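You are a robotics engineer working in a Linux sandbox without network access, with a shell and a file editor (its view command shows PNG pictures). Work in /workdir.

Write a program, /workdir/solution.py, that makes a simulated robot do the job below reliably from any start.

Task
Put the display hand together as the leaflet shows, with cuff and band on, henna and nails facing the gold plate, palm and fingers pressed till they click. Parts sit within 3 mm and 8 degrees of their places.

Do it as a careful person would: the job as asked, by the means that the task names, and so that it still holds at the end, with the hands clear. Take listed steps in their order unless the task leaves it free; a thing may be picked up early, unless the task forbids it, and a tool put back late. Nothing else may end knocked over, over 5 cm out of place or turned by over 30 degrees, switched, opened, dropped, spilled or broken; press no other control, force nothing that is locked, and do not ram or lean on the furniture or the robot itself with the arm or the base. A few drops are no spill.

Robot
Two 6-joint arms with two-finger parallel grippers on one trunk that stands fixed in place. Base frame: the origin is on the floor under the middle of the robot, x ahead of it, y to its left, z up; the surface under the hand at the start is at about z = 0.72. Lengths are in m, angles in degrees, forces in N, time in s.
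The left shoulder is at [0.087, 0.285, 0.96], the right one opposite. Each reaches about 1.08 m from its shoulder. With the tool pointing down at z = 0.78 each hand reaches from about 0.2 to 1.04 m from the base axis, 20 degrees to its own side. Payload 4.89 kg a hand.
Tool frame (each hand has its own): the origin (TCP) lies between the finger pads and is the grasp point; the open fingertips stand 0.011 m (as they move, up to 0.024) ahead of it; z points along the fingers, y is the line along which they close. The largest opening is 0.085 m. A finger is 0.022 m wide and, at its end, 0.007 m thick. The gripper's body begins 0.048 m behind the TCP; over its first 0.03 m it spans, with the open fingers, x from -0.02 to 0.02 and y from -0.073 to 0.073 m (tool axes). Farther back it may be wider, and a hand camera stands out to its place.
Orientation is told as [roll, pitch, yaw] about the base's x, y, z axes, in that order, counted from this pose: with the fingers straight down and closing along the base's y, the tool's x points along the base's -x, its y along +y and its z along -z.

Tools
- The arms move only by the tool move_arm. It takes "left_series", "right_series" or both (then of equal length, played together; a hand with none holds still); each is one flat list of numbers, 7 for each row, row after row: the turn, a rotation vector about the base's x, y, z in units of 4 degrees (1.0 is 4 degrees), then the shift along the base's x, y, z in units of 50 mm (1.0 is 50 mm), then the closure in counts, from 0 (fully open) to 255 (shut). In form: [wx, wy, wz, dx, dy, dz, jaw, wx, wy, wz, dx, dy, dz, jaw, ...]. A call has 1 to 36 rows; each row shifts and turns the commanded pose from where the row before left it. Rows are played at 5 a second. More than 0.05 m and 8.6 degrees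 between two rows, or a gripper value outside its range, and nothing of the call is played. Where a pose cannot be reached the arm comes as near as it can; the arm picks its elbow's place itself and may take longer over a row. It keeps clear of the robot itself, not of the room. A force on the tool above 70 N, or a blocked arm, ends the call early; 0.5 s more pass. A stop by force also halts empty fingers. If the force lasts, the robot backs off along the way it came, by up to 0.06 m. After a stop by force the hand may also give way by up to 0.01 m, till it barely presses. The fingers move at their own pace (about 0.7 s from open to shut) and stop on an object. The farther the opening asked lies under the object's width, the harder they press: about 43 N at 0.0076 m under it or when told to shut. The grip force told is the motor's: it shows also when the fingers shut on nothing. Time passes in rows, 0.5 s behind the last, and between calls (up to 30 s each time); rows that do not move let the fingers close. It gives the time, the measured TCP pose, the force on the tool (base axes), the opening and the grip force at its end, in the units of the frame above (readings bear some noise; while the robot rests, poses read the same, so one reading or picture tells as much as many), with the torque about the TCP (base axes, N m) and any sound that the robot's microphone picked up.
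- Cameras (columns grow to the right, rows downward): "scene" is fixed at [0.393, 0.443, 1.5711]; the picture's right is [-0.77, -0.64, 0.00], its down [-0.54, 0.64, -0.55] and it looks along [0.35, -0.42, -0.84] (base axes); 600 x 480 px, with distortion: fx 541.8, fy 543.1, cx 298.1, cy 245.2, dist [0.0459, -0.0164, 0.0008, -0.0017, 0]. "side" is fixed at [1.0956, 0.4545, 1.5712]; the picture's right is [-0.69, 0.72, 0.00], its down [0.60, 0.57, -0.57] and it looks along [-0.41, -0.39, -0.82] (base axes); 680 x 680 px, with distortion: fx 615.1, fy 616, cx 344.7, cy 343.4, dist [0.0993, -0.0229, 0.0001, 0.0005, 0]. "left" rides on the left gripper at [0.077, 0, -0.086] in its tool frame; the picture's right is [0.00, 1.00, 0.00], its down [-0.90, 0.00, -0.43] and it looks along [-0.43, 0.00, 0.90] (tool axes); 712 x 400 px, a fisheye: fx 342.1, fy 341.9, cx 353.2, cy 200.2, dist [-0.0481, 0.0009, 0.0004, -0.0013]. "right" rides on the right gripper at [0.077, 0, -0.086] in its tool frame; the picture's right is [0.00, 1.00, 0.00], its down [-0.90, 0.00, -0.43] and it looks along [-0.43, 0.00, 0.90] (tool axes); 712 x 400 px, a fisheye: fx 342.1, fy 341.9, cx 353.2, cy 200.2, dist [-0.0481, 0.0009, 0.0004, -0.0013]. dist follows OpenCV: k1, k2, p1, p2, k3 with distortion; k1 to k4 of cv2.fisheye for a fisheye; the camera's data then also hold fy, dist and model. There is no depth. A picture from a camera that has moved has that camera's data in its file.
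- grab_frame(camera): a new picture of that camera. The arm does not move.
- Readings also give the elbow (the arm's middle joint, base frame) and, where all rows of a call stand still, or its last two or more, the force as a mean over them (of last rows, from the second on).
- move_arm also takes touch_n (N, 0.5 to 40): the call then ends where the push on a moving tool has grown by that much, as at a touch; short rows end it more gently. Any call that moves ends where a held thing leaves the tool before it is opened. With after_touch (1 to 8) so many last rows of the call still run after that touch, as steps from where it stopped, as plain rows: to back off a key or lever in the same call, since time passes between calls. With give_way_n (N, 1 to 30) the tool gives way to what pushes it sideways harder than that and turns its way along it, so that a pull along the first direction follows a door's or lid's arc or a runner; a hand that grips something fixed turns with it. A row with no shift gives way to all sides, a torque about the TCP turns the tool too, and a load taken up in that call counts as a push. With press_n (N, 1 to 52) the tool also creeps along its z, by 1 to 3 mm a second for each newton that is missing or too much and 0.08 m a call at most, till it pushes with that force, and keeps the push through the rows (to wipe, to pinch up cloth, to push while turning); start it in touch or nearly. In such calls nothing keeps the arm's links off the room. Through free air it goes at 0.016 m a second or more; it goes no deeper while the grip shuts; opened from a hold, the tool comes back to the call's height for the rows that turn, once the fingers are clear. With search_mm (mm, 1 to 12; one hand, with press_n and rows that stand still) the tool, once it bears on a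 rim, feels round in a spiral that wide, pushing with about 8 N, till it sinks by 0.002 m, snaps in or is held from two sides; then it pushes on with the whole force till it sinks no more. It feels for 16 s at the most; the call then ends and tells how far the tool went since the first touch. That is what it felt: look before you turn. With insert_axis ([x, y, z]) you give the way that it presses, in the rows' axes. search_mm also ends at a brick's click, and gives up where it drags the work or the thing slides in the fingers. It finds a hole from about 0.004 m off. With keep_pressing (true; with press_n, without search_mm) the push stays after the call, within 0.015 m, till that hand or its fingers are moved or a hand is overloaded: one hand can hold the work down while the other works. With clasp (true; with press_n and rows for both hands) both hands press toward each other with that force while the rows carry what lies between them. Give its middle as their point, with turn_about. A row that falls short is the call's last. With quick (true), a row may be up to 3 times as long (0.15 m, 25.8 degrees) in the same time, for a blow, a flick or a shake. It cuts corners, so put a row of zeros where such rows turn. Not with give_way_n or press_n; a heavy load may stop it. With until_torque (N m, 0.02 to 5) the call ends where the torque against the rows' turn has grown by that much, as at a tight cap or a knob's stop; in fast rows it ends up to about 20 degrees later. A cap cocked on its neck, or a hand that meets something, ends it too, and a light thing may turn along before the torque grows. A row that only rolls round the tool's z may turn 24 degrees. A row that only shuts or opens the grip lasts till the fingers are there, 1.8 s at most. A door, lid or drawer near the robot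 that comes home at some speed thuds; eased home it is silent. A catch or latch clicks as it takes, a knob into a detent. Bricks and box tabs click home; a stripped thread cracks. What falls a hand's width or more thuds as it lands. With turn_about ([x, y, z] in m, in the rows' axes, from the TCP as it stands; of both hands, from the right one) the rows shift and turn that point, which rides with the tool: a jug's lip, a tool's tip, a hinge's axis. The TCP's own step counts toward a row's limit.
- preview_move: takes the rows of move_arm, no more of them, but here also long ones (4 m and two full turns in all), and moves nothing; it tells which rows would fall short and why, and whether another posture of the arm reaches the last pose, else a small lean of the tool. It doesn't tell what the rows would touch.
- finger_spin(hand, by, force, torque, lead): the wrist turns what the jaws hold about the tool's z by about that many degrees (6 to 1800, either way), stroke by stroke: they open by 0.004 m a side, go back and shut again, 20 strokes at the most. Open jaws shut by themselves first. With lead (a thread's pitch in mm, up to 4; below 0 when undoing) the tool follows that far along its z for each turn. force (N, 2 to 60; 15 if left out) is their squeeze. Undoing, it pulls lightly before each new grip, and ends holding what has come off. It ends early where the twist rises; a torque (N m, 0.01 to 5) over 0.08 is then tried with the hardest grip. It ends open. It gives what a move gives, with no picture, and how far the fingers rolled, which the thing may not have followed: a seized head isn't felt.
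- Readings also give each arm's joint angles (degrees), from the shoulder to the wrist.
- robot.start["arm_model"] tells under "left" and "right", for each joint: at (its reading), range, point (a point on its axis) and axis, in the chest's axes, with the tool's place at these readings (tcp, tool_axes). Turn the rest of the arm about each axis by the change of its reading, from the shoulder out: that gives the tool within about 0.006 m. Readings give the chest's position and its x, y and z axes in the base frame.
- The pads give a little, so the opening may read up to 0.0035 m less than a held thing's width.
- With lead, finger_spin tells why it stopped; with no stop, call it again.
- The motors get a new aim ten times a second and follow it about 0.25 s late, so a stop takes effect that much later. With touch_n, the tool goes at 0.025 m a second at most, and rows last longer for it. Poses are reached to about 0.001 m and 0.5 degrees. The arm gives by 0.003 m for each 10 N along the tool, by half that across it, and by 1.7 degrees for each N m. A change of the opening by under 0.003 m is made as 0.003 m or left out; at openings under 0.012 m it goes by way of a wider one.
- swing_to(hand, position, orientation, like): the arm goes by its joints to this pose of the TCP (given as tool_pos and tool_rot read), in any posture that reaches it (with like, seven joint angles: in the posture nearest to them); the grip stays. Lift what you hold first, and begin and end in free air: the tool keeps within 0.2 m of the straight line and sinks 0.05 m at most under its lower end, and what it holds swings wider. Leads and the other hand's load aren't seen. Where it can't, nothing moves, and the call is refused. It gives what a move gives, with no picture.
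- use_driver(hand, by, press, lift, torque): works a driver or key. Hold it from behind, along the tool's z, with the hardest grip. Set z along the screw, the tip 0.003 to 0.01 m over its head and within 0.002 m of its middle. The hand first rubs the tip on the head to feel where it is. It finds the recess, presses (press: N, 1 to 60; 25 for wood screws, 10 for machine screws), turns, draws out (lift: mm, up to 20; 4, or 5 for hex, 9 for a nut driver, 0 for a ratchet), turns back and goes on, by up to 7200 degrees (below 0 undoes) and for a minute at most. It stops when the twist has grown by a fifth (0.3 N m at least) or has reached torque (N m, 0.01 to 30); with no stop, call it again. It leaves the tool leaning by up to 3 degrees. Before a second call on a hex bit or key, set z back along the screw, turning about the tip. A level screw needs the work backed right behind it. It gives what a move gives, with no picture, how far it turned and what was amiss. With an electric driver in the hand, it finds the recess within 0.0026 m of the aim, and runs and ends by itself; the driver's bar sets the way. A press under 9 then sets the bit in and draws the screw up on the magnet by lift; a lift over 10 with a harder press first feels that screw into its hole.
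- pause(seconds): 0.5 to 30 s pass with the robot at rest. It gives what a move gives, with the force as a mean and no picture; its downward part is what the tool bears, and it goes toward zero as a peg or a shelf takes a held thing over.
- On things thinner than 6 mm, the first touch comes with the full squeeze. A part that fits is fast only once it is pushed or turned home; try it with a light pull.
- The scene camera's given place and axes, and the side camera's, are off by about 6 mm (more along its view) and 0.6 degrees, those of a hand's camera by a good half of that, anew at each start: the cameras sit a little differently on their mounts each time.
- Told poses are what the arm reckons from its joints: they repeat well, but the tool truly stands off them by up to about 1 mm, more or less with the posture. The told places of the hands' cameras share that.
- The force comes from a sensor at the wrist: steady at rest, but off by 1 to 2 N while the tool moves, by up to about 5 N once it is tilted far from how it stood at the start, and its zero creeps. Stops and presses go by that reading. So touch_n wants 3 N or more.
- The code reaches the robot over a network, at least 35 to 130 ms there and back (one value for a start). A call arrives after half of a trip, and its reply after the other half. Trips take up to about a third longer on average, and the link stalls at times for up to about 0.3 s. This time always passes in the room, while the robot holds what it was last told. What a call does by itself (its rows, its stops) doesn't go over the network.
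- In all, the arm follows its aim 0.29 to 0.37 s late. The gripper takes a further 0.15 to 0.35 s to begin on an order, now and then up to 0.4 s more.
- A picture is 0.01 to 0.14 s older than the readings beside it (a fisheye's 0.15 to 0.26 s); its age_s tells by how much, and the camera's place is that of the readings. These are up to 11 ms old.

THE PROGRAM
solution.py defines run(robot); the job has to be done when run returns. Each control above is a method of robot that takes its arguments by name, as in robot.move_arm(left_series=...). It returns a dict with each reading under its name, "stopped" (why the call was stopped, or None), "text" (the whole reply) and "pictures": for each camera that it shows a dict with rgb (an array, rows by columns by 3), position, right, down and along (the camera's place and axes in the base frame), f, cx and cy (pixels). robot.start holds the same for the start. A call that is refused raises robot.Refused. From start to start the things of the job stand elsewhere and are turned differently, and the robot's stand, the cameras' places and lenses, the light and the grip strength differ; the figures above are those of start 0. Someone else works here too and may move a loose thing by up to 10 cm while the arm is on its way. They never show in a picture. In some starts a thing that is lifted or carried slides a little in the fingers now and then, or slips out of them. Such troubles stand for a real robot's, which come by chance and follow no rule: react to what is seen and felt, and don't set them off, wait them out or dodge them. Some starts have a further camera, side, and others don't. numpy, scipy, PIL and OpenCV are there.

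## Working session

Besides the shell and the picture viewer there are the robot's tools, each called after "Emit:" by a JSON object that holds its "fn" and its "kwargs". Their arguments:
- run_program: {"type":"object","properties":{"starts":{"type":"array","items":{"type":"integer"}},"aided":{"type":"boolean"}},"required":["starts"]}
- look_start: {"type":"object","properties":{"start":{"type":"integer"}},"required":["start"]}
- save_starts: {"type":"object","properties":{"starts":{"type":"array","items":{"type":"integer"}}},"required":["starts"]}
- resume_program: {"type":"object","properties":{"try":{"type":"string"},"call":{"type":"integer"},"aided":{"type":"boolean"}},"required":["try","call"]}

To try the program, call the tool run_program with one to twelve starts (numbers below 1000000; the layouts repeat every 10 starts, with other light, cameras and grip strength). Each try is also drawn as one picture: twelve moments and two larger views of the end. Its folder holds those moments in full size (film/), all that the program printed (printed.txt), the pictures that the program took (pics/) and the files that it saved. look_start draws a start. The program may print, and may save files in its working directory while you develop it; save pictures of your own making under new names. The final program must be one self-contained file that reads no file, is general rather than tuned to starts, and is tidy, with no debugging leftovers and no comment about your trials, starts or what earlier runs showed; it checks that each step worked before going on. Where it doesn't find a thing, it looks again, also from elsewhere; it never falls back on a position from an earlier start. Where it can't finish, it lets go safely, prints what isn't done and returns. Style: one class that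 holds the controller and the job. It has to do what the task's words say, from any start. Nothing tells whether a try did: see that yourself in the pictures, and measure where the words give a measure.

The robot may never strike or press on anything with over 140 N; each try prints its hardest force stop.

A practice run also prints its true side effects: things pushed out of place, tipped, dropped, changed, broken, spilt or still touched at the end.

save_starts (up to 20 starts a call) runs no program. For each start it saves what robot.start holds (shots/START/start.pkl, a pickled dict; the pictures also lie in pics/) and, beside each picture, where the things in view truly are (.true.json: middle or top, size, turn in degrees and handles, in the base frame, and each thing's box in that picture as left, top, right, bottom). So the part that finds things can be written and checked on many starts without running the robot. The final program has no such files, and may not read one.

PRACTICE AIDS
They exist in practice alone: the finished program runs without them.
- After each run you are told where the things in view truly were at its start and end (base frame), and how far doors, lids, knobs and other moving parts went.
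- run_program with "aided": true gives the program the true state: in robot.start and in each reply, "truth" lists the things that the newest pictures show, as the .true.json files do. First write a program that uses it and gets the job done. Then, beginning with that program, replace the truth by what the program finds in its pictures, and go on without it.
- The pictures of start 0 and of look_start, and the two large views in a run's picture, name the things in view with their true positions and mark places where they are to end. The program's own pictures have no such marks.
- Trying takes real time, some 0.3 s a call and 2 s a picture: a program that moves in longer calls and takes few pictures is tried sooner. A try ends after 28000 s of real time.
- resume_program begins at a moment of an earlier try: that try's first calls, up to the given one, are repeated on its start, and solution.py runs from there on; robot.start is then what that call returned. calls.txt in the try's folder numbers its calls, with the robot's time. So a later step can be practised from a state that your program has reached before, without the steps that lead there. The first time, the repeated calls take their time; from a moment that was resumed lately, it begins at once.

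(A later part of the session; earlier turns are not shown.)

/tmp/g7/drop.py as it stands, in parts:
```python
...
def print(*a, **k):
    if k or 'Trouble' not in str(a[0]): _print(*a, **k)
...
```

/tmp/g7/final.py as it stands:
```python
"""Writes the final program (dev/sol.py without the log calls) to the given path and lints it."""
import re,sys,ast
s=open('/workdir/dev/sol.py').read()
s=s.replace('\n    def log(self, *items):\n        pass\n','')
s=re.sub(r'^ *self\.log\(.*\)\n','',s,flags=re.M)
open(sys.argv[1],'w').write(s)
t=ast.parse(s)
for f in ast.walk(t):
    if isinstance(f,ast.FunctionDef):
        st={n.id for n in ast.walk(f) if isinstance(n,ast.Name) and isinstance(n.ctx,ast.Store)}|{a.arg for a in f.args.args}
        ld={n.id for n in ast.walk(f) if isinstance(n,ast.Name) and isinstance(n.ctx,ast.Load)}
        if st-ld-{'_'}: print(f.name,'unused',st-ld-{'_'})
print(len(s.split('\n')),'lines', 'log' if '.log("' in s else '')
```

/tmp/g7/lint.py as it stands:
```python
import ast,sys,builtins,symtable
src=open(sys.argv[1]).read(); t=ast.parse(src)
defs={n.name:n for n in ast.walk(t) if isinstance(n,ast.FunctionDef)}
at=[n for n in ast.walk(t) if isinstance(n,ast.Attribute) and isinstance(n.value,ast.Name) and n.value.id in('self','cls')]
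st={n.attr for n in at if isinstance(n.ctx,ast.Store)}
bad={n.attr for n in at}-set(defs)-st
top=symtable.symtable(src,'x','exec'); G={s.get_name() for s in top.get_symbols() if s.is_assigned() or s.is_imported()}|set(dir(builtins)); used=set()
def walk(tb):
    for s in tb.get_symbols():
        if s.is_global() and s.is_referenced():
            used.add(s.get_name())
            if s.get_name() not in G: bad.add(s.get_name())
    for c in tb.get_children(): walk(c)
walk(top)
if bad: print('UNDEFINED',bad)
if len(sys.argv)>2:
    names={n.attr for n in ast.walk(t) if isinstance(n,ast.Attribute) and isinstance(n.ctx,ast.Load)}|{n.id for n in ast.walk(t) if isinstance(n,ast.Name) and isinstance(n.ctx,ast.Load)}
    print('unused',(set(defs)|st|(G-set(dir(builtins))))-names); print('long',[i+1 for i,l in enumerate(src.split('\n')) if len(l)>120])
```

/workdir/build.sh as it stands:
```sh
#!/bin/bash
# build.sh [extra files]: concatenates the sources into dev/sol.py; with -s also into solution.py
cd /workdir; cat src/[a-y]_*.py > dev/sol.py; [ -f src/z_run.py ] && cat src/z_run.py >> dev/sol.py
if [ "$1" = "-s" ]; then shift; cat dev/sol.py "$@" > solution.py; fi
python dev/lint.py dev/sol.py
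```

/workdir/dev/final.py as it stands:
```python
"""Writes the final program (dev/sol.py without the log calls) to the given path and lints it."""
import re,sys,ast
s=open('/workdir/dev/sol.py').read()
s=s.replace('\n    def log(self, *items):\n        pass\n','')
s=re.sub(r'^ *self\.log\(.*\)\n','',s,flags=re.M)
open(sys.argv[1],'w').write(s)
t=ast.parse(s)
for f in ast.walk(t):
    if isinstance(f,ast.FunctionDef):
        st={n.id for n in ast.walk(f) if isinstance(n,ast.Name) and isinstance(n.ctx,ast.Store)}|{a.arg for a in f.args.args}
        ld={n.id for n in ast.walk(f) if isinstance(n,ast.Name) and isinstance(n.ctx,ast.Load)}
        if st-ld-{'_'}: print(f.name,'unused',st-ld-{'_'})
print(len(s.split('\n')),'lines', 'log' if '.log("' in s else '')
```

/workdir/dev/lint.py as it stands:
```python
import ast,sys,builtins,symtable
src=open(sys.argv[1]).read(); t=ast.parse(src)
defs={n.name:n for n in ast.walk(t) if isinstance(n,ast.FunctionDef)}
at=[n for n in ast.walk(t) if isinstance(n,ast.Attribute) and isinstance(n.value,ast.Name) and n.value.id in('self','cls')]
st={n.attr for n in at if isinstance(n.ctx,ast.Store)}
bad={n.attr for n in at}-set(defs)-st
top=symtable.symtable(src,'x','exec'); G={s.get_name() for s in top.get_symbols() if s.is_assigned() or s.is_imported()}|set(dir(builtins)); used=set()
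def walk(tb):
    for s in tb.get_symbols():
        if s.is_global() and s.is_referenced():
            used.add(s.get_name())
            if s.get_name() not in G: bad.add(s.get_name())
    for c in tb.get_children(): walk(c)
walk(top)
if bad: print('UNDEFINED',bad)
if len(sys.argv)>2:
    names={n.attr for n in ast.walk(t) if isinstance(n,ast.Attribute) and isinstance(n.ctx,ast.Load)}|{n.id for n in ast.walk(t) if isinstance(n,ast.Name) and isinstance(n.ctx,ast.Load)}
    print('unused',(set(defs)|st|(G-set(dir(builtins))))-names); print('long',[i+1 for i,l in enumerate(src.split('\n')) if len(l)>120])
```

```bash
cd /workdir; cut -c1-150 w/g7_e.txt; python - <<'E'
import re
s=open('dev/g7.py').read(); print(s.count('02[59]'))
E
ls -d runs/02[3-9]* runs/03* | tr '\n' ' '
```

```text
total 92
total 92
63 16 cuff e4 t7/172 [0.42, 0.12, 0.73]
63 32 palm e118 t89/90 [0.97, -0.02, 0.74]
63 38 palm e492 t90/90 [0.97, -0.02, 0.74]
63 189 (phantom band)
68 122 band e340 t8/0 [0.7, 0.09, 0.73]
68 142 band e340 t7/0 [0.7, 0.09, 0.73]
68 167 band e339 t9/0 [0.7, 0.09, 0.73]
68 194 band e340 t10/0 [0.7, 0.09, 0.73]
68 199 band e340 t11/0 [0.7, 0.09, 0.73]
68 205 band e341 t8/0 [0.7, 0.09, 0.73]
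69 179 (phantom band)
71 220 band e175 t84/6 [0.49, 0.14, 0.75]
71 225 band e179 t82/6 [0.49, 0.14, 0.75]
73 215 (phantom band)
78 40 palm e999 t-1/90 [0.85, 0.64, 0.01]
78 45 palm e999 t-1/90 [0.85, 0.64, 0.01]
79 127 middle e999 t-1/92 [0.17, 0.82, 0.01]
79 149 middle e969 t0/92 [0.17, 0.82, 0.01]
79 167 middle e999 t-1/92 [0.17, 0.82, 0.01]
79 177 middle e999 t-1/92 [0.17, 0.82, 0.01]
79 182 middle e999 t-1/92 [0.17, 0.82, 0.01]
79 202 middle e999 t-1/92 [0.17, 0.82, 0.01]
79 220 middle e999 t-1/92 [0.17, 0.82, 0.01]; (phantom band)
80 200 (phantom band)
1
runs/023_start30 runs/023_start31 runs/023_start32 runs/023_start34 runs/023_start35 runs/023_start36 runs/023_start37 runs/023_start38 runs/023_start39 runs/024_start40 runs/024_start41 runs/024_start42 runs/024_start43 runs/024_start44 runs/024_start47 runs/024_start48 runs/024_start50 runs/024_start51 runs/024_start52 runs/025_start53 runs/025_start54 runs/025_start55 runs/025_start56 runs/025_start57 runs/025_start58 runs/025_start59 runs/025_start60 runs/025_start61 runs/025_start62 runs/026_start55 runs/027_start55 runs/028_start55 runs/029_start63 runs/029_start64 runs/029_start65 runs/029_start66 runs/029_start67 runs/029_start68 runs/029_start69 runs/029_start70 runs/029_start71 runs/029_start72 runs/030_start71 runs/031_start73 runs/031_start74 runs/031_start76 runs/031_start77 runs/031_start78 runs/031_start79 runs/031_start80 runs/031_start81 runs/031_start82 runs/032_start77 runs/033_start77 runs/034_start77 
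```

```bash
cd /workdir; ./build.sh; python dev/final.py /workdir/solution.py; python dev/lint.py solution.py x; cp -r src w/src_035; grep -n "log\|truth\|open(" solution.py | head; awk 'length>121' solution.py | wc -l
```

```text
1781 lines 
unused {'__init__'}
long []
278:        return np.log((colours[..., 0] + 6) / (colours[..., 2] + 6))
745:        warmth, blondness = self.warmth(colours), np.log(colours + 6) @ (-1, 3, -2) + 0.2
1048:        hue = np.log((colours[..., ::2] + 12) / (colours[..., 1:2] + 12)) - WOOD_HUE
0
```

Emit:
{"fn": "run_program", "kwargs": {"starts": [83,84,85,86,87,88,89,90,91,92]}}

```text
start 83: the program ran to its end; ended at 1709 s after 971 calls; force stops 0; side effects: none; picture: runs/035_start83/film.png
truly, at the start (base frame, m): wrist stand middle [0.755, 0.131, 0.766], turned -115.0 degrees; jewelled cuff middle [0.911, 0.118, 0.735], turned -2.0 degrees; wedding band middle [1.04, 0.09, 0.741], turned 180.0 degrees; wooden palm middle [0.972, -0.024, 0.739], turned 116.0 degrees; wooden thumb middle [0.803, -0.035, 0.736], turned 177.0 degrees; wooden index finger middle [0.487, 0.074, 0.735], turned 40.0 degrees; wooden middle finger middle [0.61, 0.09, 0.768], turned 100.0 degrees; wooden ring finger middle [0.632, -0.015, 0.735], turned 0.0 degrees; wooden little finger middle [0.549, -0.115, 0.734], turned 152.0 degrees; teal pile middle [0.321, -0.088, 0.77], turned 0.0 degrees; display hand leaflet middle [0.79, -0.232, 0.853], turned 180.0 degrees; folded baby t-shirt middle [0.323, -0.081, 0.75], turned 1.0 degrees; folded baby t-shirt middle [0.321, -0.085, 0.73], turned -1.0 degrees; blue felt board middle [0.79, 0.02, 0.731], turned 180.0 degrees
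truly, at the end (base frame, m): wrist stand middle [0.46, 0.272, 0.759], turned -180.0 degrees; jewelled cuff middle [0.461, 0.272, 0.748], turned 135.0 degrees; wedding band middle [0.449, 0.272, 0.884], turned -26.0 degrees; wooden palm middle [0.472, 0.272, 0.831], turned -180.0 degrees; wooden thumb middle [0.521, 0.272, 0.845], turned 179.0 degrees; wooden index finger middle [0.491, 0.272, 0.901], turned -179.0 degrees; wooden middle finger middle [0.47, 0.272, 0.905], turned -179.0 degrees; wooden ring finger middle [0.45, 0.272, 0.902], turned -180.0 degrees; wooden little finger middle [0.429, 0.272, 0.895], turned -180.0 degrees
Trouble: the palm is not where it was.

start 84: the program ran to its end; ended at 1540 s after 929 calls; force stops 0; side effects: none; picture: runs/035_start84/film.png
truly, at the start (base frame, m): wrist stand middle [0.76, 0.106, 0.766], turned -47.0 degrees; jewelled cuff middle [0.917, 0.095, 0.735], turned -110.0 degrees; wedding band middle [1.04, 0.09, 0.741], turned 180.0 degrees; wooden palm middle [0.944, 0.0, 0.739], turned 30.0 degrees; wooden thumb middle [0.728, -0.096, 0.735], turned 90.0 degrees; wooden index finger middle [0.562, 0.171, 0.733], turned 157.0 degrees; wooden middle finger middle [0.61, 0.09, 0.768], turned 100.0 degrees; wooden ring finger middle [0.792, -0.021, 0.735], turned 89.0 degrees; wooden little finger middle [0.457, 0.009, 0.735], turned -5.0 degrees; teal pile middle [0.321, -0.088, 0.77], turned 0.0 degrees; display hand leaflet middle [0.79, -0.24, 0.853], turned -180.0 degrees; folded baby t-shirt middle [0.323, -0.081, 0.75], turned 1.0 degrees; folded baby t-shirt middle [0.321, -0.085, 0.73], turned -1.0 degrees; blue felt board middle [0.79, 0.02, 0.731], turned 180.0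 degrees
truly, at the end (base frame, m): wrist stand middle [0.461, 0.272, 0.759], turned -180.0 degrees; jewelled cuff middle [0.462, 0.274, 0.748], turned 42.0 degrees; wedding band middle [0.45, 0.273, 0.884], turned -22.0 degrees; wooden palm middle [0.474, 0.272, 0.831], turned -180.0 degrees; wooden thumb middle [0.522, 0.272, 0.845], turned 179.0 degrees; wooden index finger middle [0.492, 0.272, 0.901], turned 179.0 degrees; wooden middle finger middle [0.471, 0.272, 0.905], turned -179.0 degrees; wooden ring finger middle [0.451, 0.272, 0.902], turned -178.0 degrees; wooden little finger middle [0.43, 0.272, 0.895], turned 179.0 degrees

start 85: the program ran to its end; ended at 2142 s after 1223 calls; force stops 0; side effects: none; picture: runs/035_start85/film.png
truly, at the start (base frame, m): wrist stand middle [0.707, 0.143, 0.766], turned -97.0 degrees; jewelled cuff middle [0.908, 0.064, 0.735], turned 7.0 degrees; wedding band middle [1.04, 0.09, 0.741], turned 180.0 degrees; wooden palm middle [1.073, -0.097, 0.739], turned -163.0 degrees; wooden thumb middle [0.457, -0.067, 0.735], turned -45.0 degrees; wooden index finger middle [0.559, 0.174, 0.732], turned 81.0 degrees; wooden middle finger middle [0.61, 0.09, 0.768], turned 100.0 degrees; wooden ring finger middle [0.634, -0.084, 0.735], turned 101.0 degrees; wooden little finger middle [0.643, -0.047, 0.735], turned 93.0 degrees; display hand leaflet middle [0.755, -0.242, 0.853], turned 180.0 degrees; teal pile middle [0.321, -0.088, 0.77], turned 0.0 degrees; folded baby t-shirt middle [0.323, -0.081, 0.75], turned 1.0 degrees; folded baby t-shirt middle [0.321, -0.085, 0.73], turned -1.0 degrees; blue felt board middle [0.79, 0.02, 0.731], turned 180.0 degrees
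truly, at the end (base frame, m): wrist stand middle [0.46, 0.271, 0.759], turned -180.0 degrees; jewelled cuff middle [0.46, 0.272, 0.748], turned 159.0 degrees; wedding band middle [0.449, 0.271, 0.884], turned -21.0 degrees; wooden palm middle [0.472, 0.271, 0.831], turned -179.0 degrees; wooden thumb middle [0.521, 0.272, 0.845], turned -179.0 degrees; wooden index finger middle [0.491, 0.271, 0.901], turned 179.0 degrees; wooden middle finger middle [0.47, 0.271, 0.905], turned -177.0 degrees; wooden ring finger middle [0.45, 0.271, 0.902], turned 179.0 degrees; wooden little finger middle [0.429, 0.271, 0.895], turned 179.0 degrees
Trouble: the palm slipped out of the left hand.
Trouble: the thumb slipped out of the right hand.

start 86: the program ran to its end; ended at 2872 s after 1607 calls; force stops 0; side effects: none; picture: runs/035_start86/film.png
truly, at the start (base frame, m): wrist stand middle [0.755, 0.1, 0.766], turned 15.0 degrees; jewelled cuff middle [0.931, 0.168, 0.734], turned -30.0 degrees; wedding band middle [1.04, 0.09, 0.741], turned 180.0 degrees; wooden palm middle [1.05, -0.079, 0.739], turned 2.0 degrees; wooden thumb middle [0.525, -0.014, 0.735], turned -30.0 degrees; wooden index finger middle [0.501, 0.148, 0.735], turned 163.0 degrees; wooden middle finger middle [0.61, 0.09, 0.768], turned 100.0 degrees; wooden ring finger middle [0.794, -0.072, 0.735], turned 41.0 degrees; wooden little finger middle [0.672, -0.031, 0.735], turned 61.0 degrees; display hand leaflet middle [0.78, -0.234, 0.853], turned 179.0 degrees; teal pile middle [0.321, -0.088, 0.77], turned 0.0 degrees; folded baby t-shirt middle [0.323, -0.081, 0.75], turned 1.0 degrees; folded baby t-shirt middle [0.321, -0.085, 0.73], turned -1.0 degrees
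truly, at the end (base frame, m): wrist stand middle [0.461, 0.27, 0.759], turned -176.0 degrees; jewelled cuff middle [0.461, 0.271, 0.748], turned 138.0 degrees; wedding band middle [0.45, 0.269, 0.884], turned 18.0 degrees; wooden palm middle [0.473, 0.271, 0.831], turned -176.0 degrees; wooden thumb middle [0.522, 0.274, 0.845], turned -175.0 degrees; wooden index finger middle [0.492, 0.272, 0.901], turned -178.0 degrees; wooden middle finger middle [0.471, 0.271, 0.905], turned -175.0 degrees; wooden ring finger middle [0.451, 0.27, 0.902], turned -176.0 degrees; wooden little finger middle [0.43, 0.268, 0.895], turned -177.0 degrees
Trouble: the index slipped out of the left hand.
Trouble: the index is not to be made out in the left hand.
Trouble: the index slipped out of the left hand.
Trouble: the index slipped out of the right hand.
Trouble: the little slipped out of the right hand.
Trouble: the band slipped out of the right hand.
Trouble: the band is not where it was.

start 87: the program ran to its end; ended at 1788 s after 1047 calls; force stops 0; side effects: none; picture: runs/035_start87/film.png
truly, at the start (base frame, m): wrist stand middle [0.911, 0.088, 0.766], turned -82.0 degrees; jewelled cuff middle [0.717, 0.183, 0.732], turned -13.0 degrees; wedding band middle [1.04, 0.09, 0.741], turned 180.0 degrees; wooden palm middle [0.91, -0.052, 0.739], turned -108.0 degrees; wooden thumb middle [0.47, -0.037, 0.735], turned -57.0 degrees; wooden index finger middle [0.536, 0.062, 0.735], turned 45.0 degrees; wooden middle finger middle [0.61, 0.09, 0.768], turned 100.0 degrees; wooden ring finger middle [0.789, -0.005, 0.735], turned 3.0 degrees; wooden little finger middle [0.729, -0.062, 0.735], turned 23.0 degrees; display hand leaflet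 middle [0.781, -0.242, 0.853], turned 180.0 degrees; teal pile middle [0.321, -0.088, 0.77], turned 0.0 degrees; folded baby t-shirt middle [0.323, -0.081, 0.75], turned 1.0 degrees; folded baby t-shirt middle [0.321, -0.085, 0.73], turned -1.0 degrees
truly, at the end (base frame, m): wrist stand middle [0.459, 0.269, 0.759], turned 177.0 degrees; jewelled cuff middle [0.459, 0.269, 0.748], turned 117.0 degrees; wedding band middle [0.449, 0.271, 0.884], turned -25.0 degrees; wooden palm middle [0.472, 0.269, 0.831], turned 177.0 degrees; wooden thumb middle [0.52, 0.266, 0.845], turned 177.0 degrees; wooden index finger middle [0.49, 0.268, 0.901], turned 176.0 degrees; wooden middle finger middle [0.47, 0.269, 0.905], turned 177.0 degrees; wooden ring finger middle [0.449, 0.27, 0.902], turned 178.0 degrees; wooden little finger middle [0.428, 0.271, 0.895], turned 177.0 degrees
Trouble: the cuff slipped out of the left hand.
Trouble: the ring slipped out of the left hand.

start 88: the program ran to its end; ended at 1526 s after 931 calls; force stops 0; side effects: none; picture: runs/035_start88/film.png
truly, at the start (base frame, m): wrist stand middle [0.751, 0.154, 0.766], turned -58.0 degrees; jewelled cuff middle [0.926, 0.137, 0.735], turned 143.0 degrees; wedding band middle [1.04, 0.09, 0.741], turned 180.0 degrees; wooden palm middle [0.89, -0.003, 0.739], turned 74.0 degrees; wooden thumb middle [0.737, -0.097, 0.735], turned 79.0 degrees; wooden index finger middle [0.449, 0.154, 0.734], turned 105.0 degrees; wooden middle finger middle [0.61, 0.09, 0.768], turned 100.0 degrees; wooden ring finger middle [0.602, 0.038, 0.735], turned 71.0 degrees; wooden little finger middle [0.487, -0.093, 0.735], turned 118.0 degrees; display hand leaflet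 middle [0.79, -0.232, 0.853], turned 180.0 degrees; teal pile middle [0.321, -0.088, 0.77], turned 0.0 degrees; blue felt board middle [0.79, 0.02, 0.731], turned 180.0 degrees; folded baby t-shirt middle [0.323, -0.081, 0.75], turned 1.0 degrees; folded baby t-shirt middle [0.321, -0.085, 0.73], turned -1.0 degrees
truly, at the end (base frame, m): wrist stand middle [0.461, 0.27, 0.759], turned -180.0 degrees; jewelled cuff middle [0.461, 0.271, 0.748], turned -98.0 degrees; wedding band middle [0.45, 0.27, 0.884], turned -23.0 degrees; wooden palm middle [0.473, 0.27, 0.831], turned -180.0 degrees; wooden thumb middle [0.522, 0.27, 0.845], turned -178.0 degrees; wooden index finger middle [0.492, 0.27, 0.901], turned 180.0 degrees; wooden middle finger middle [0.471, 0.27, 0.905], turned -179.0 degrees; wooden ring finger middle [0.451, 0.27, 0.902], turned -179.0 degrees; wooden little finger middle [0.43, 0.27, 0.895], turned -180.0 degrees

start 89: the program ran to its end; ended at 1884 s after 1088 calls; force stops 0; side effects: none; picture: runs/035_start89/film.png
truly, at the start (base frame, m): wrist stand middle [0.878, 0.073, 0.766], turned -144.0 degrees; jewelled cuff middle [0.747, 0.171, 0.734], turned 162.0 degrees; wedding band middle [1.04, 0.09, 0.741], turned 180.0 degrees; wooden palm middle [1.025, -0.083, 0.739], turned 9.0 degrees; wooden thumb middle [0.478, -0.059, 0.736], turned -94.0 degrees; wooden index finger middle [0.561, 0.129, 0.735], turned 70.0 degrees; wooden middle finger middle [0.61, 0.09, 0.768], turned 100.0 degrees; wooden ring finger middle [0.69, 0.037, 0.735], turned 109.0 degrees; wooden little finger middle [0.76, -0.024, 0.735], turned 28.0 degrees; display hand leaflet middle [0.799, -0.243, 0.853],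 turned -180.0 degrees
truly, at the end (base frame, m): wrist stand middle [0.459, 0.288, 0.759], turned 180.0 degrees; jewelled cuff middle [0.459, 0.29, 0.748], turned -60.0 degrees; wedding band middle [0.449, 0.288, 0.884], turned -23.0 degrees; wooden palm middle [0.472, 0.288, 0.831], turned 180.0 degrees; wooden thumb middle [0.52, 0.289, 0.845], turned -178.0 degrees; wooden index finger middle [0.49, 0.288, 0.901], turned 179.0 degrees; wooden middle finger middle [0.47, 0.288, 0.905], turned -179.0 degrees; wooden ring finger middle [0.449, 0.288, 0.902], turned 179.0 degrees; wooden little finger middle [0.428, 0.289, 0.895], turned -179.0 degrees
Trouble: the thumb slipped out of the left hand.

start 90: the program ran to its end; ended at 2139 s after 1263 calls; force stops 0; side effects: none; picture: runs/035_start90/film.png
truly, at the start (base frame, m): wrist stand middle [0.783, 0.119, 0.766], turned -176.0 degrees; jewelled cuff middle [0.918, 0.098, 0.735], turned -157.0 degrees; wedding band middle [1.041, 0.09, 0.741], turned 179.0 degrees; wooden palm middle [0.848, -0.078, 0.739], turned -10.0 degrees; wooden thumb middle [0.557, -0.072, 0.736], turned 34.0 degrees; wooden index finger middle [0.485, 0.195, 0.728], turned 99.0 degrees; wooden middle finger middle [0.612, 0.096, 0.768], turned 99.0 degrees; wooden ring finger middle [0.715, 0.0, 0.735], turned 73.0 degrees; wooden little finger middle [0.687, -0.045, 0.735], turned 22.0 degrees; teal pile middle [0.321, -0.088, 0.77], turned 0.0 degrees; display hand leaflet middle [0.808, -0.237, 0.853], turned -179.0 degrees; folded baby t-shirt middle [0.323, -0.081, 0.75], turned 1.0 degrees; folded baby t-shirt middle [0.321, -0.085, 0.73], turned -1.0 degrees; blue felt board middle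 [0.79, 0.024, 0.731], turned 179.0 degrees
truly, at the end (base frame, m): wrist stand middle [0.459, 0.289, 0.759], turned -180.0 degrees; jewelled cuff middle [0.46, 0.29, 0.748], turned -12.0 degrees; wedding band middle [0.448, 0.29, 0.884], turned -60.0 degrees; wooden palm middle [0.472, 0.289, 0.831], turned -180.0 degrees; wooden thumb middle [0.52, 0.289, 0.845], turned -180.0 degrees; wooden index finger middle [0.49, 0.289, 0.901], turned -179.0 degrees; wooden middle finger middle [0.469, 0.289, 0.905], turned -180.0 degrees; wooden ring finger middle [0.449, 0.289, 0.902], turned -179.0 degrees; wooden little finger middle [0.428, 0.289, 0.895], turned 180.0 degrees
Trouble: the cuff is not where it was.
Trouble: the little slipped out of the right hand.
Trouble: the little slipped out of the right hand.

start 91: the program ran to its end; ended at 1435 s after 920 calls; force stops 0; side effects: none; picture: runs/035_start91/film.png
truly, at the start (base frame, m): wrist stand middle [0.8, 0.127, 0.766], turned -9.0 degrees; jewelled cuff middle [0.968, 0.113, 0.735], turned 107.0 degrees; wedding band middle [1.04, 0.09, 0.741], turned 180.0 degrees; wooden palm middle [0.813, -0.06, 0.739], turned -164.0 degrees; wooden thumb middle [0.685, -0.075, 0.736], turned -85.0 degrees; wooden index finger middle [0.494, 0.102, 0.735], turned 28.0 degrees; wooden middle finger middle [0.61, 0.09, 0.768], turned 100.0 degrees; wooden ring finger middle [0.463, -0.068, 0.735], turned 20.0 degrees; wooden little finger middle [0.53, -0.054, 0.735], turned 22.0 degrees; display hand leaflet middle [0.79, -0.232, 0.853], turned -180.0 degrees; teal pile middle [0.321, -0.088, 0.77], turned 0.0 degrees; folded baby t-shirt middle [0.323, -0.081, 0.75],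 turned 1.0 degrees; folded baby t-shirt middle [0.321, -0.085, 0.73], turned -1.0 degrees
truly, at the end (base frame, m): wrist stand middle [0.461, 0.27, 0.759], turned -180.0 degrees; jewelled cuff middle [0.461, 0.27, 0.748], turned -105.0 degrees; wedding band middle [0.45, 0.27, 0.884], turned -22.0 degrees; wooden palm middle [0.473, 0.27, 0.831], turned -180.0 degrees; wooden thumb middle [0.521, 0.271, 0.845], turned -177.0 degrees; wooden index finger middle [0.492, 0.27, 0.901], turned 180.0 degrees; wooden middle finger middle [0.471, 0.27, 0.905], turned -180.0 degrees; wooden ring finger middle [0.45, 0.27, 0.902], turned 180.0 degrees; wooden little finger middle [0.43, 0.27, 0.895], turned 177.0 degrees

start 92: the program ran to its end; ended at 1471 s after 923 calls; force stops 0; side effects: none; picture: runs/035_start92/film.png
truly, at the start (base frame, m): wrist stand middle [0.727, 0.155, 0.766], turned 111.0 degrees; jewelled cuff middle [1.003, 0.182, 0.733], turned 25.0 degrees; wedding band middle [1.04, 0.09, 0.741], turned 180.0 degrees; wooden palm middle [0.817, -0.083, 0.739], turned 16.0 degrees; wooden thumb middle [0.568, -0.088, 0.735], turned 131.0 degrees; wooden index finger middle [0.552, 0.157, 0.734], turned 27.0 degrees; wooden middle finger middle [0.61, 0.09, 0.768], turned 100.0 degrees; wooden ring finger middle [0.573, 0.04, 0.735], turned 125.0 degrees; wooden little finger middle [0.489, -0.061, 0.735], turned 92.0 degrees; display hand leaflet middle [0.79, -0.232, 0.853], turned 180.0 degrees; teal pile middle [0.321, -0.088, 0.77], turned 0.0 degrees; folded baby t-shirt middle [0.323, -0.081, 0.75], turned 1.0 degrees; folded baby t-shirt middle [0.321, -0.085, 0.73], turned -1.0 degrees
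truly, at the end (base frame, m): wrist stand middle [0.461, 0.289, 0.759], turned 180.0 degrees; jewelled cuff middle [0.461, 0.291, 0.748], turned 162.0 degrees; wedding band middle [0.451, 0.289, 0.884], turned 13.0 degrees; wooden palm middle [0.474, 0.289, 0.831], turned -179.0 degrees; wooden thumb middle [0.522, 0.29, 0.845], turned -179.0 degrees; wooden index finger middle [0.492, 0.289, 0.901], turned 180.0 degrees; wooden middle finger middle [0.472, 0.289, 0.905], turned -178.0 degrees; wooden ring finger middle [0.451, 0.289, 0.902], turned -180.0 degrees; wooden little finger middle [0.43, 0.288, 0.895], turned 180.0 degrees
Trouble: the band is not where it was.
```

View /workdir/runs/035_start86/film.png

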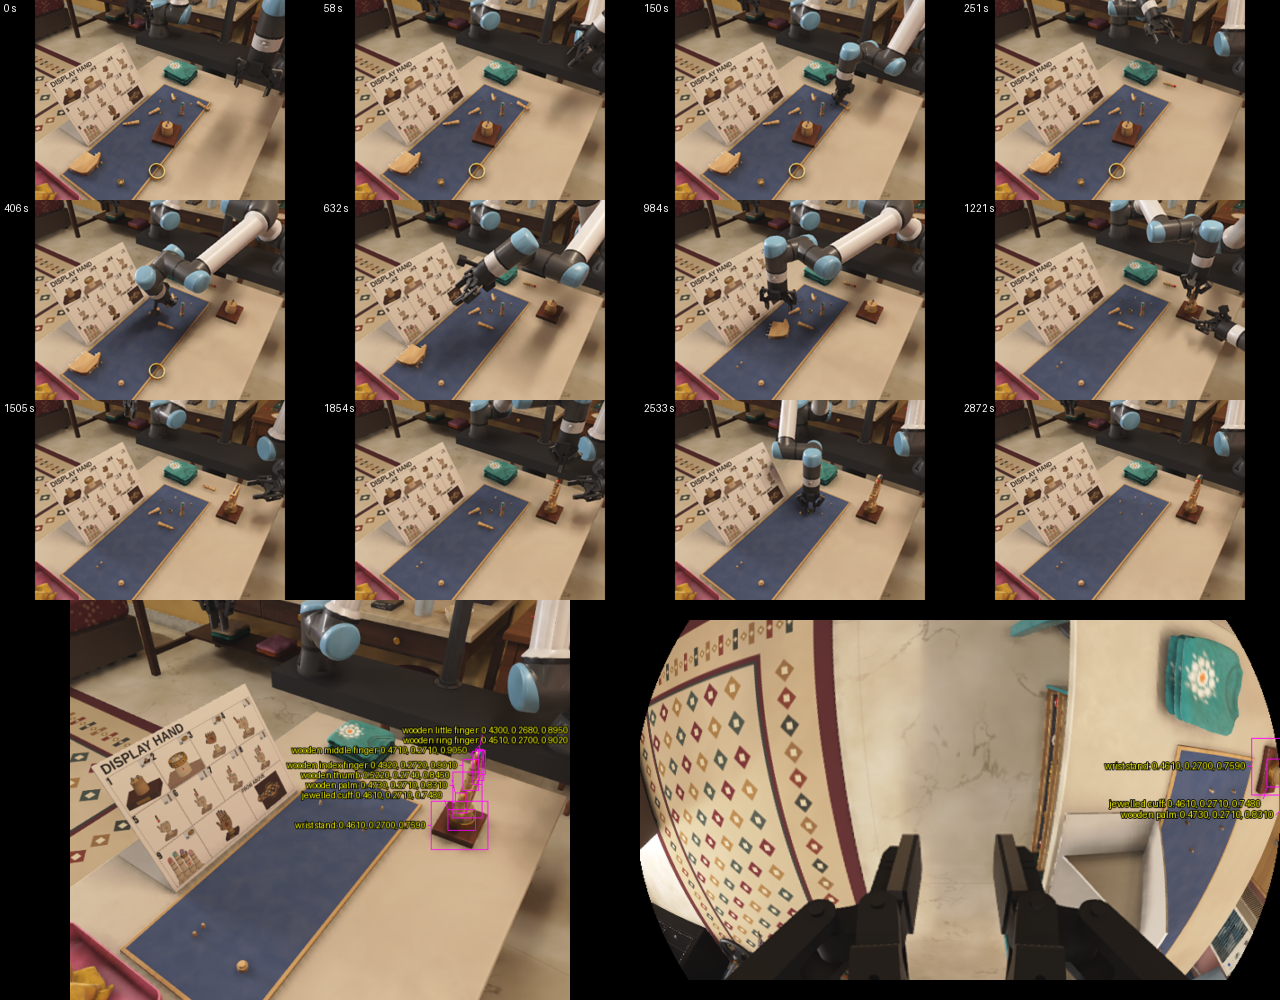

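```bash
cd /workdir; cp solution.py w/solution_035.py; python - <<'E'
import numpy as np
R={83:[(.46,.272,-180),(.461,.272),(.449,.272),(.472,.272,-180),(.521,.272,179),(.491,.272,-179),(.47,.272,-179),(.45,.272,-180),(.429,.272,-180)],
84:[(.461,.272,-180),(.462,.274),(.45,.273),(.474,.272,-180),(.522,.272,179),(.492,.272,179),(.471,.272,-179),(.451,.272,-178),(.43,.272,179)],
85:[(.46,.271,-180),(.46,.272),(.449,.271),(.472,.271,-179),(.521,.272,-179),(.491,.271,179),(.47,.271,-177),(.45,.271,179),(.429,.271,179)],
86:[(.461,.27,-176),(.461,.271),(.45,.269),(.473,.271,-176),(.522,.274,-175),(.492,.272,-178),(.471,.271,-175),(.451,.27,-176),(.43,.268,-177)],
87:[(.459,.269,177),(.459,.269),(.449,.271),(.472,.269,177),(.52,.266,177),(.49,.268,176),(.47,.269,177),(.449,.27,178),(.428,.271,177)],
88:[(.461,.27,-180),(.461,.271),(.45,.27),(.473,.27,-180),(.522,.27,-178),(.492,.27,180),(.471,.27,-179),(.451,.27,-179),(.43,.27,-180)],
89:[(.459,.288,180),(.459,.29),(.449,.288),(.472,.288,180),(.52,.289,-178),(.49,.288,179),(.47,.288,-179),(.449,.288,179),(.428,.289,-179)],
90:[(.459,.289,-180),(.46,.29),(.448,.29),(.472,.289,-180),(.52,.289,-180),(.49,.289,-179),(.469,.289,-180),(.449,.289,-179),(.428,.289,180)],
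91:[(.461,.27,-180),(.461,.27),(.45,.27),(.473,.27,-180),(.521,.271,-177),(.492,.27,180),(.471,.27,-180),(.45,.27,180),(.43,.27,177)],
92:[(.461,.289,180),(.461,.291),(.451,.289),(.474,.289,-179),(.522,.29,-179),(.492,.289,180),(.472,.289,-178),(.451,.289,-180),(.43,.288,180)]}
nom=[0,10.5,-12.25,-61,-31.2,-10.4,10.4,31.2]
for s,r in R.items():
    a=np.radians(r[0][2]); x=np.array([np.cos(a),np.sin(a)])
    print(s,[round(float(np.linalg.norm((np.array(p[:2])-r[0][:2])*1000-n*x)),1) for p,n in zip(r[1:],nom)],max(abs((p[2]-r[0][2]+180)%360-180) for p in r[3:]))
E
cat runs/035_start*/printed.txt | sort | uniq -c | sort -rn; ls runs/035_start86/pics | tail -3
```

```text
83 [1.0, 0.5, 0.3, 0.0, 0.2, 0.4, 0.4, 0.2] 1
84 [2.2, 1.1, 0.7, 0.0, 0.2, 0.4, 0.4, 0.2] 2
85 [1.0, 0.5, 0.3, 1.0, 0.2, 0.4, 0.4, 0.2] 3
86 [1.0, 0.6, 0.3, 0.3, 0.2, 0.5, 0.8, 0.2] 2
87 [0.0, 1.5, 1.0, 0.2, 0.7, 0.8, 0.6, 0.4] 1
88 [1.0, 0.5, 0.3, 0.0, 0.2, 0.4, 0.4, 0.2] 2
89 [2.0, 0.5, 0.7, 1.0, 0.2, 0.6, 0.4, 1.0] 2
90 [1.4, 1.1, 0.7, 0.0, 0.2, 0.4, 0.4, 0.2] 1
91 [0.0, 0.5, 0.3, 1.4, 0.2, 0.4, 0.6, 0.2] 3
92 [2.0, 0.5, 0.7, 1.0, 0.2, 0.6, 0.4, 1.0] 2
      3 Trouble: the little slipped out of the right hand.
      2 Trouble: the index slipped out of the left hand.
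      2 Trouble: the band is not where it was.
      1 Trouble: the thumb slipped out of the right hand.
      1 Trouble: the thumb slipped out of the left hand.
      1 Trouble: the ring slipped out of the left hand.
      1 Trouble: the palm slipped out of the left hand.
      1 Trouble: the palm is not where it was.
      1 Trouble: the index slipped out of the right hand.
      1 Trouble: the index is not to be made out in the left hand.
      1 Trouble: the cuff slipped out of the left hand.
      1 Trouble: the cuff is not where it was.
      1 Trouble: the band slipped out of the right hand.
975_right.png
979_right.json
979_right.png
```

```bash
cd /workdir; cmp solution.py w/solution_035.py && echo same; python - <<'E'
import glob,cv2,numpy as np
ims=[]
for s in range(83,93):
    f=sorted(glob.glob(f'runs/035_start{s}/pics/*_left.png'),key=lambda p:int(p.split('/')[-1].split('_')[0]))[-1]
    im=cv2.imread(f)[:,216:496].copy(); cv2.putText(im,f"{s} {f.split('/')[-1][:-9]}",(4,18),0,.6,(255,255,255),2); ims.append(im)
cv2.imwrite('w/ends_035.png',np.vstack([np.hstack(ims[:5]),np.hstack(ims[5:])]))
E
grep -n "#" solution.py | cut -c1-170; grep -n "^class \|^def \|print(" solution.py
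```

```text
same
24:FIXED = 0.01  # the slack of a measure that a fit is not to change
26:# The robot: the left arm's foot (the right arm is its mirror image), and the opening for some closure counts.
32:# The kit's shapes in mm. A finger has a length, a bend, a seat on the palm (x, z) and a hue of its nail (degrees).
47:# How wide things are in the jaws; how high (mm) an upright one is pinched, and how far the pads reach below that.
51:# Heights: of the board's felt, of the band's post on it, of the stand's base, of a part that hangs over its support.
53:RIM = 0.012  # the width of the board's wooden rim
55:# Both arms work well on the stand near BENCH, and on a loose part near SHELF.
58:# The spots of the table that each camera looks at for an overview: x, y, and the azimuth and dip of its view.
59:# In later surveys the right camera looks behind what stands on the bench.
68:# Pictures are mapped onto this part of the table, in cells of this size, at two heights.
73:# A way to take a part. A direct grasp leaves room for the fitting grasp; an endwise one is the last resort.
142:    # ---- Shapes: each is a list of solids, and a solid is a stack of rings (mm) with a finish between each two ----
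252:    # ---- Measuring in pictures ----
368:    # ---- The arms: kinematics, room to move, paths ----
535:    # ---- Moving ----
611:    # ---- Taking pictures ----
658:    # ---- Calibrating the hand cameras, and mapping what stands around ----
723:    # ---- Finding the parts ----
1089:        # The border between varnish and wood tells the roll best, whatever is behind the finger.
1105:    # ---- Picking up, setting down, handing over ----
1386:            # The pads hide most of the band, but they also keep it level and midway between them.
1410:    # ---- Getting at a part that lies too far away or too close to something ----
1527:    # ---- Fitting the parts ----
1680:    # ---- The job ----
77:def unit(v):
82:def frame(origin, z, x):
91:def shift(by):
97:def turn(degrees, about=(0, 0, 0)):
105:def turn_between(a, b):
109:def apply(pose, points):
113:def heading(azimuth, dip=0):
118:class DisplayHand:
859:    def footprint(self, name, pose, corner, size, above):
871:            mask = self.footprint(name, rest, -half * CELL, (2 * half + 1,) * 2, SLICES[1] - FELT if upright else -1)
899:                    taken |= self.footprint(name, pose @ rest, WORK_AREA[0], taken.shape, 0) > 0
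942:            wood = wood * (cv2.dilate(self.footprint(name, pose, WORK_AREA[0], wood.shape, above), None) == 0)
1764:                print(f"Trouble: {trouble}.")
1772:                print(f"Not done: {', '.join(steps)}.")
1779:def run(robot):
```

View /workdir/w/ends_035.png

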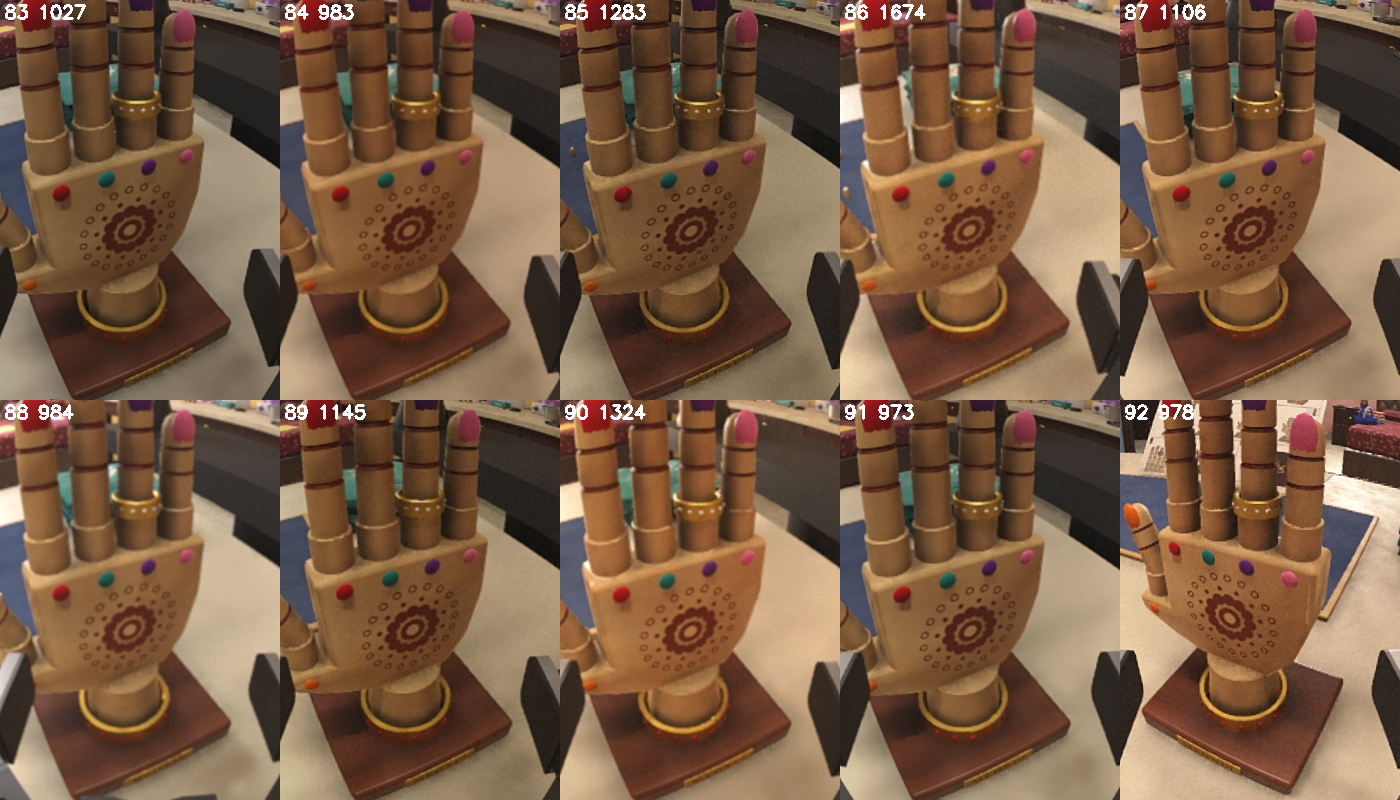

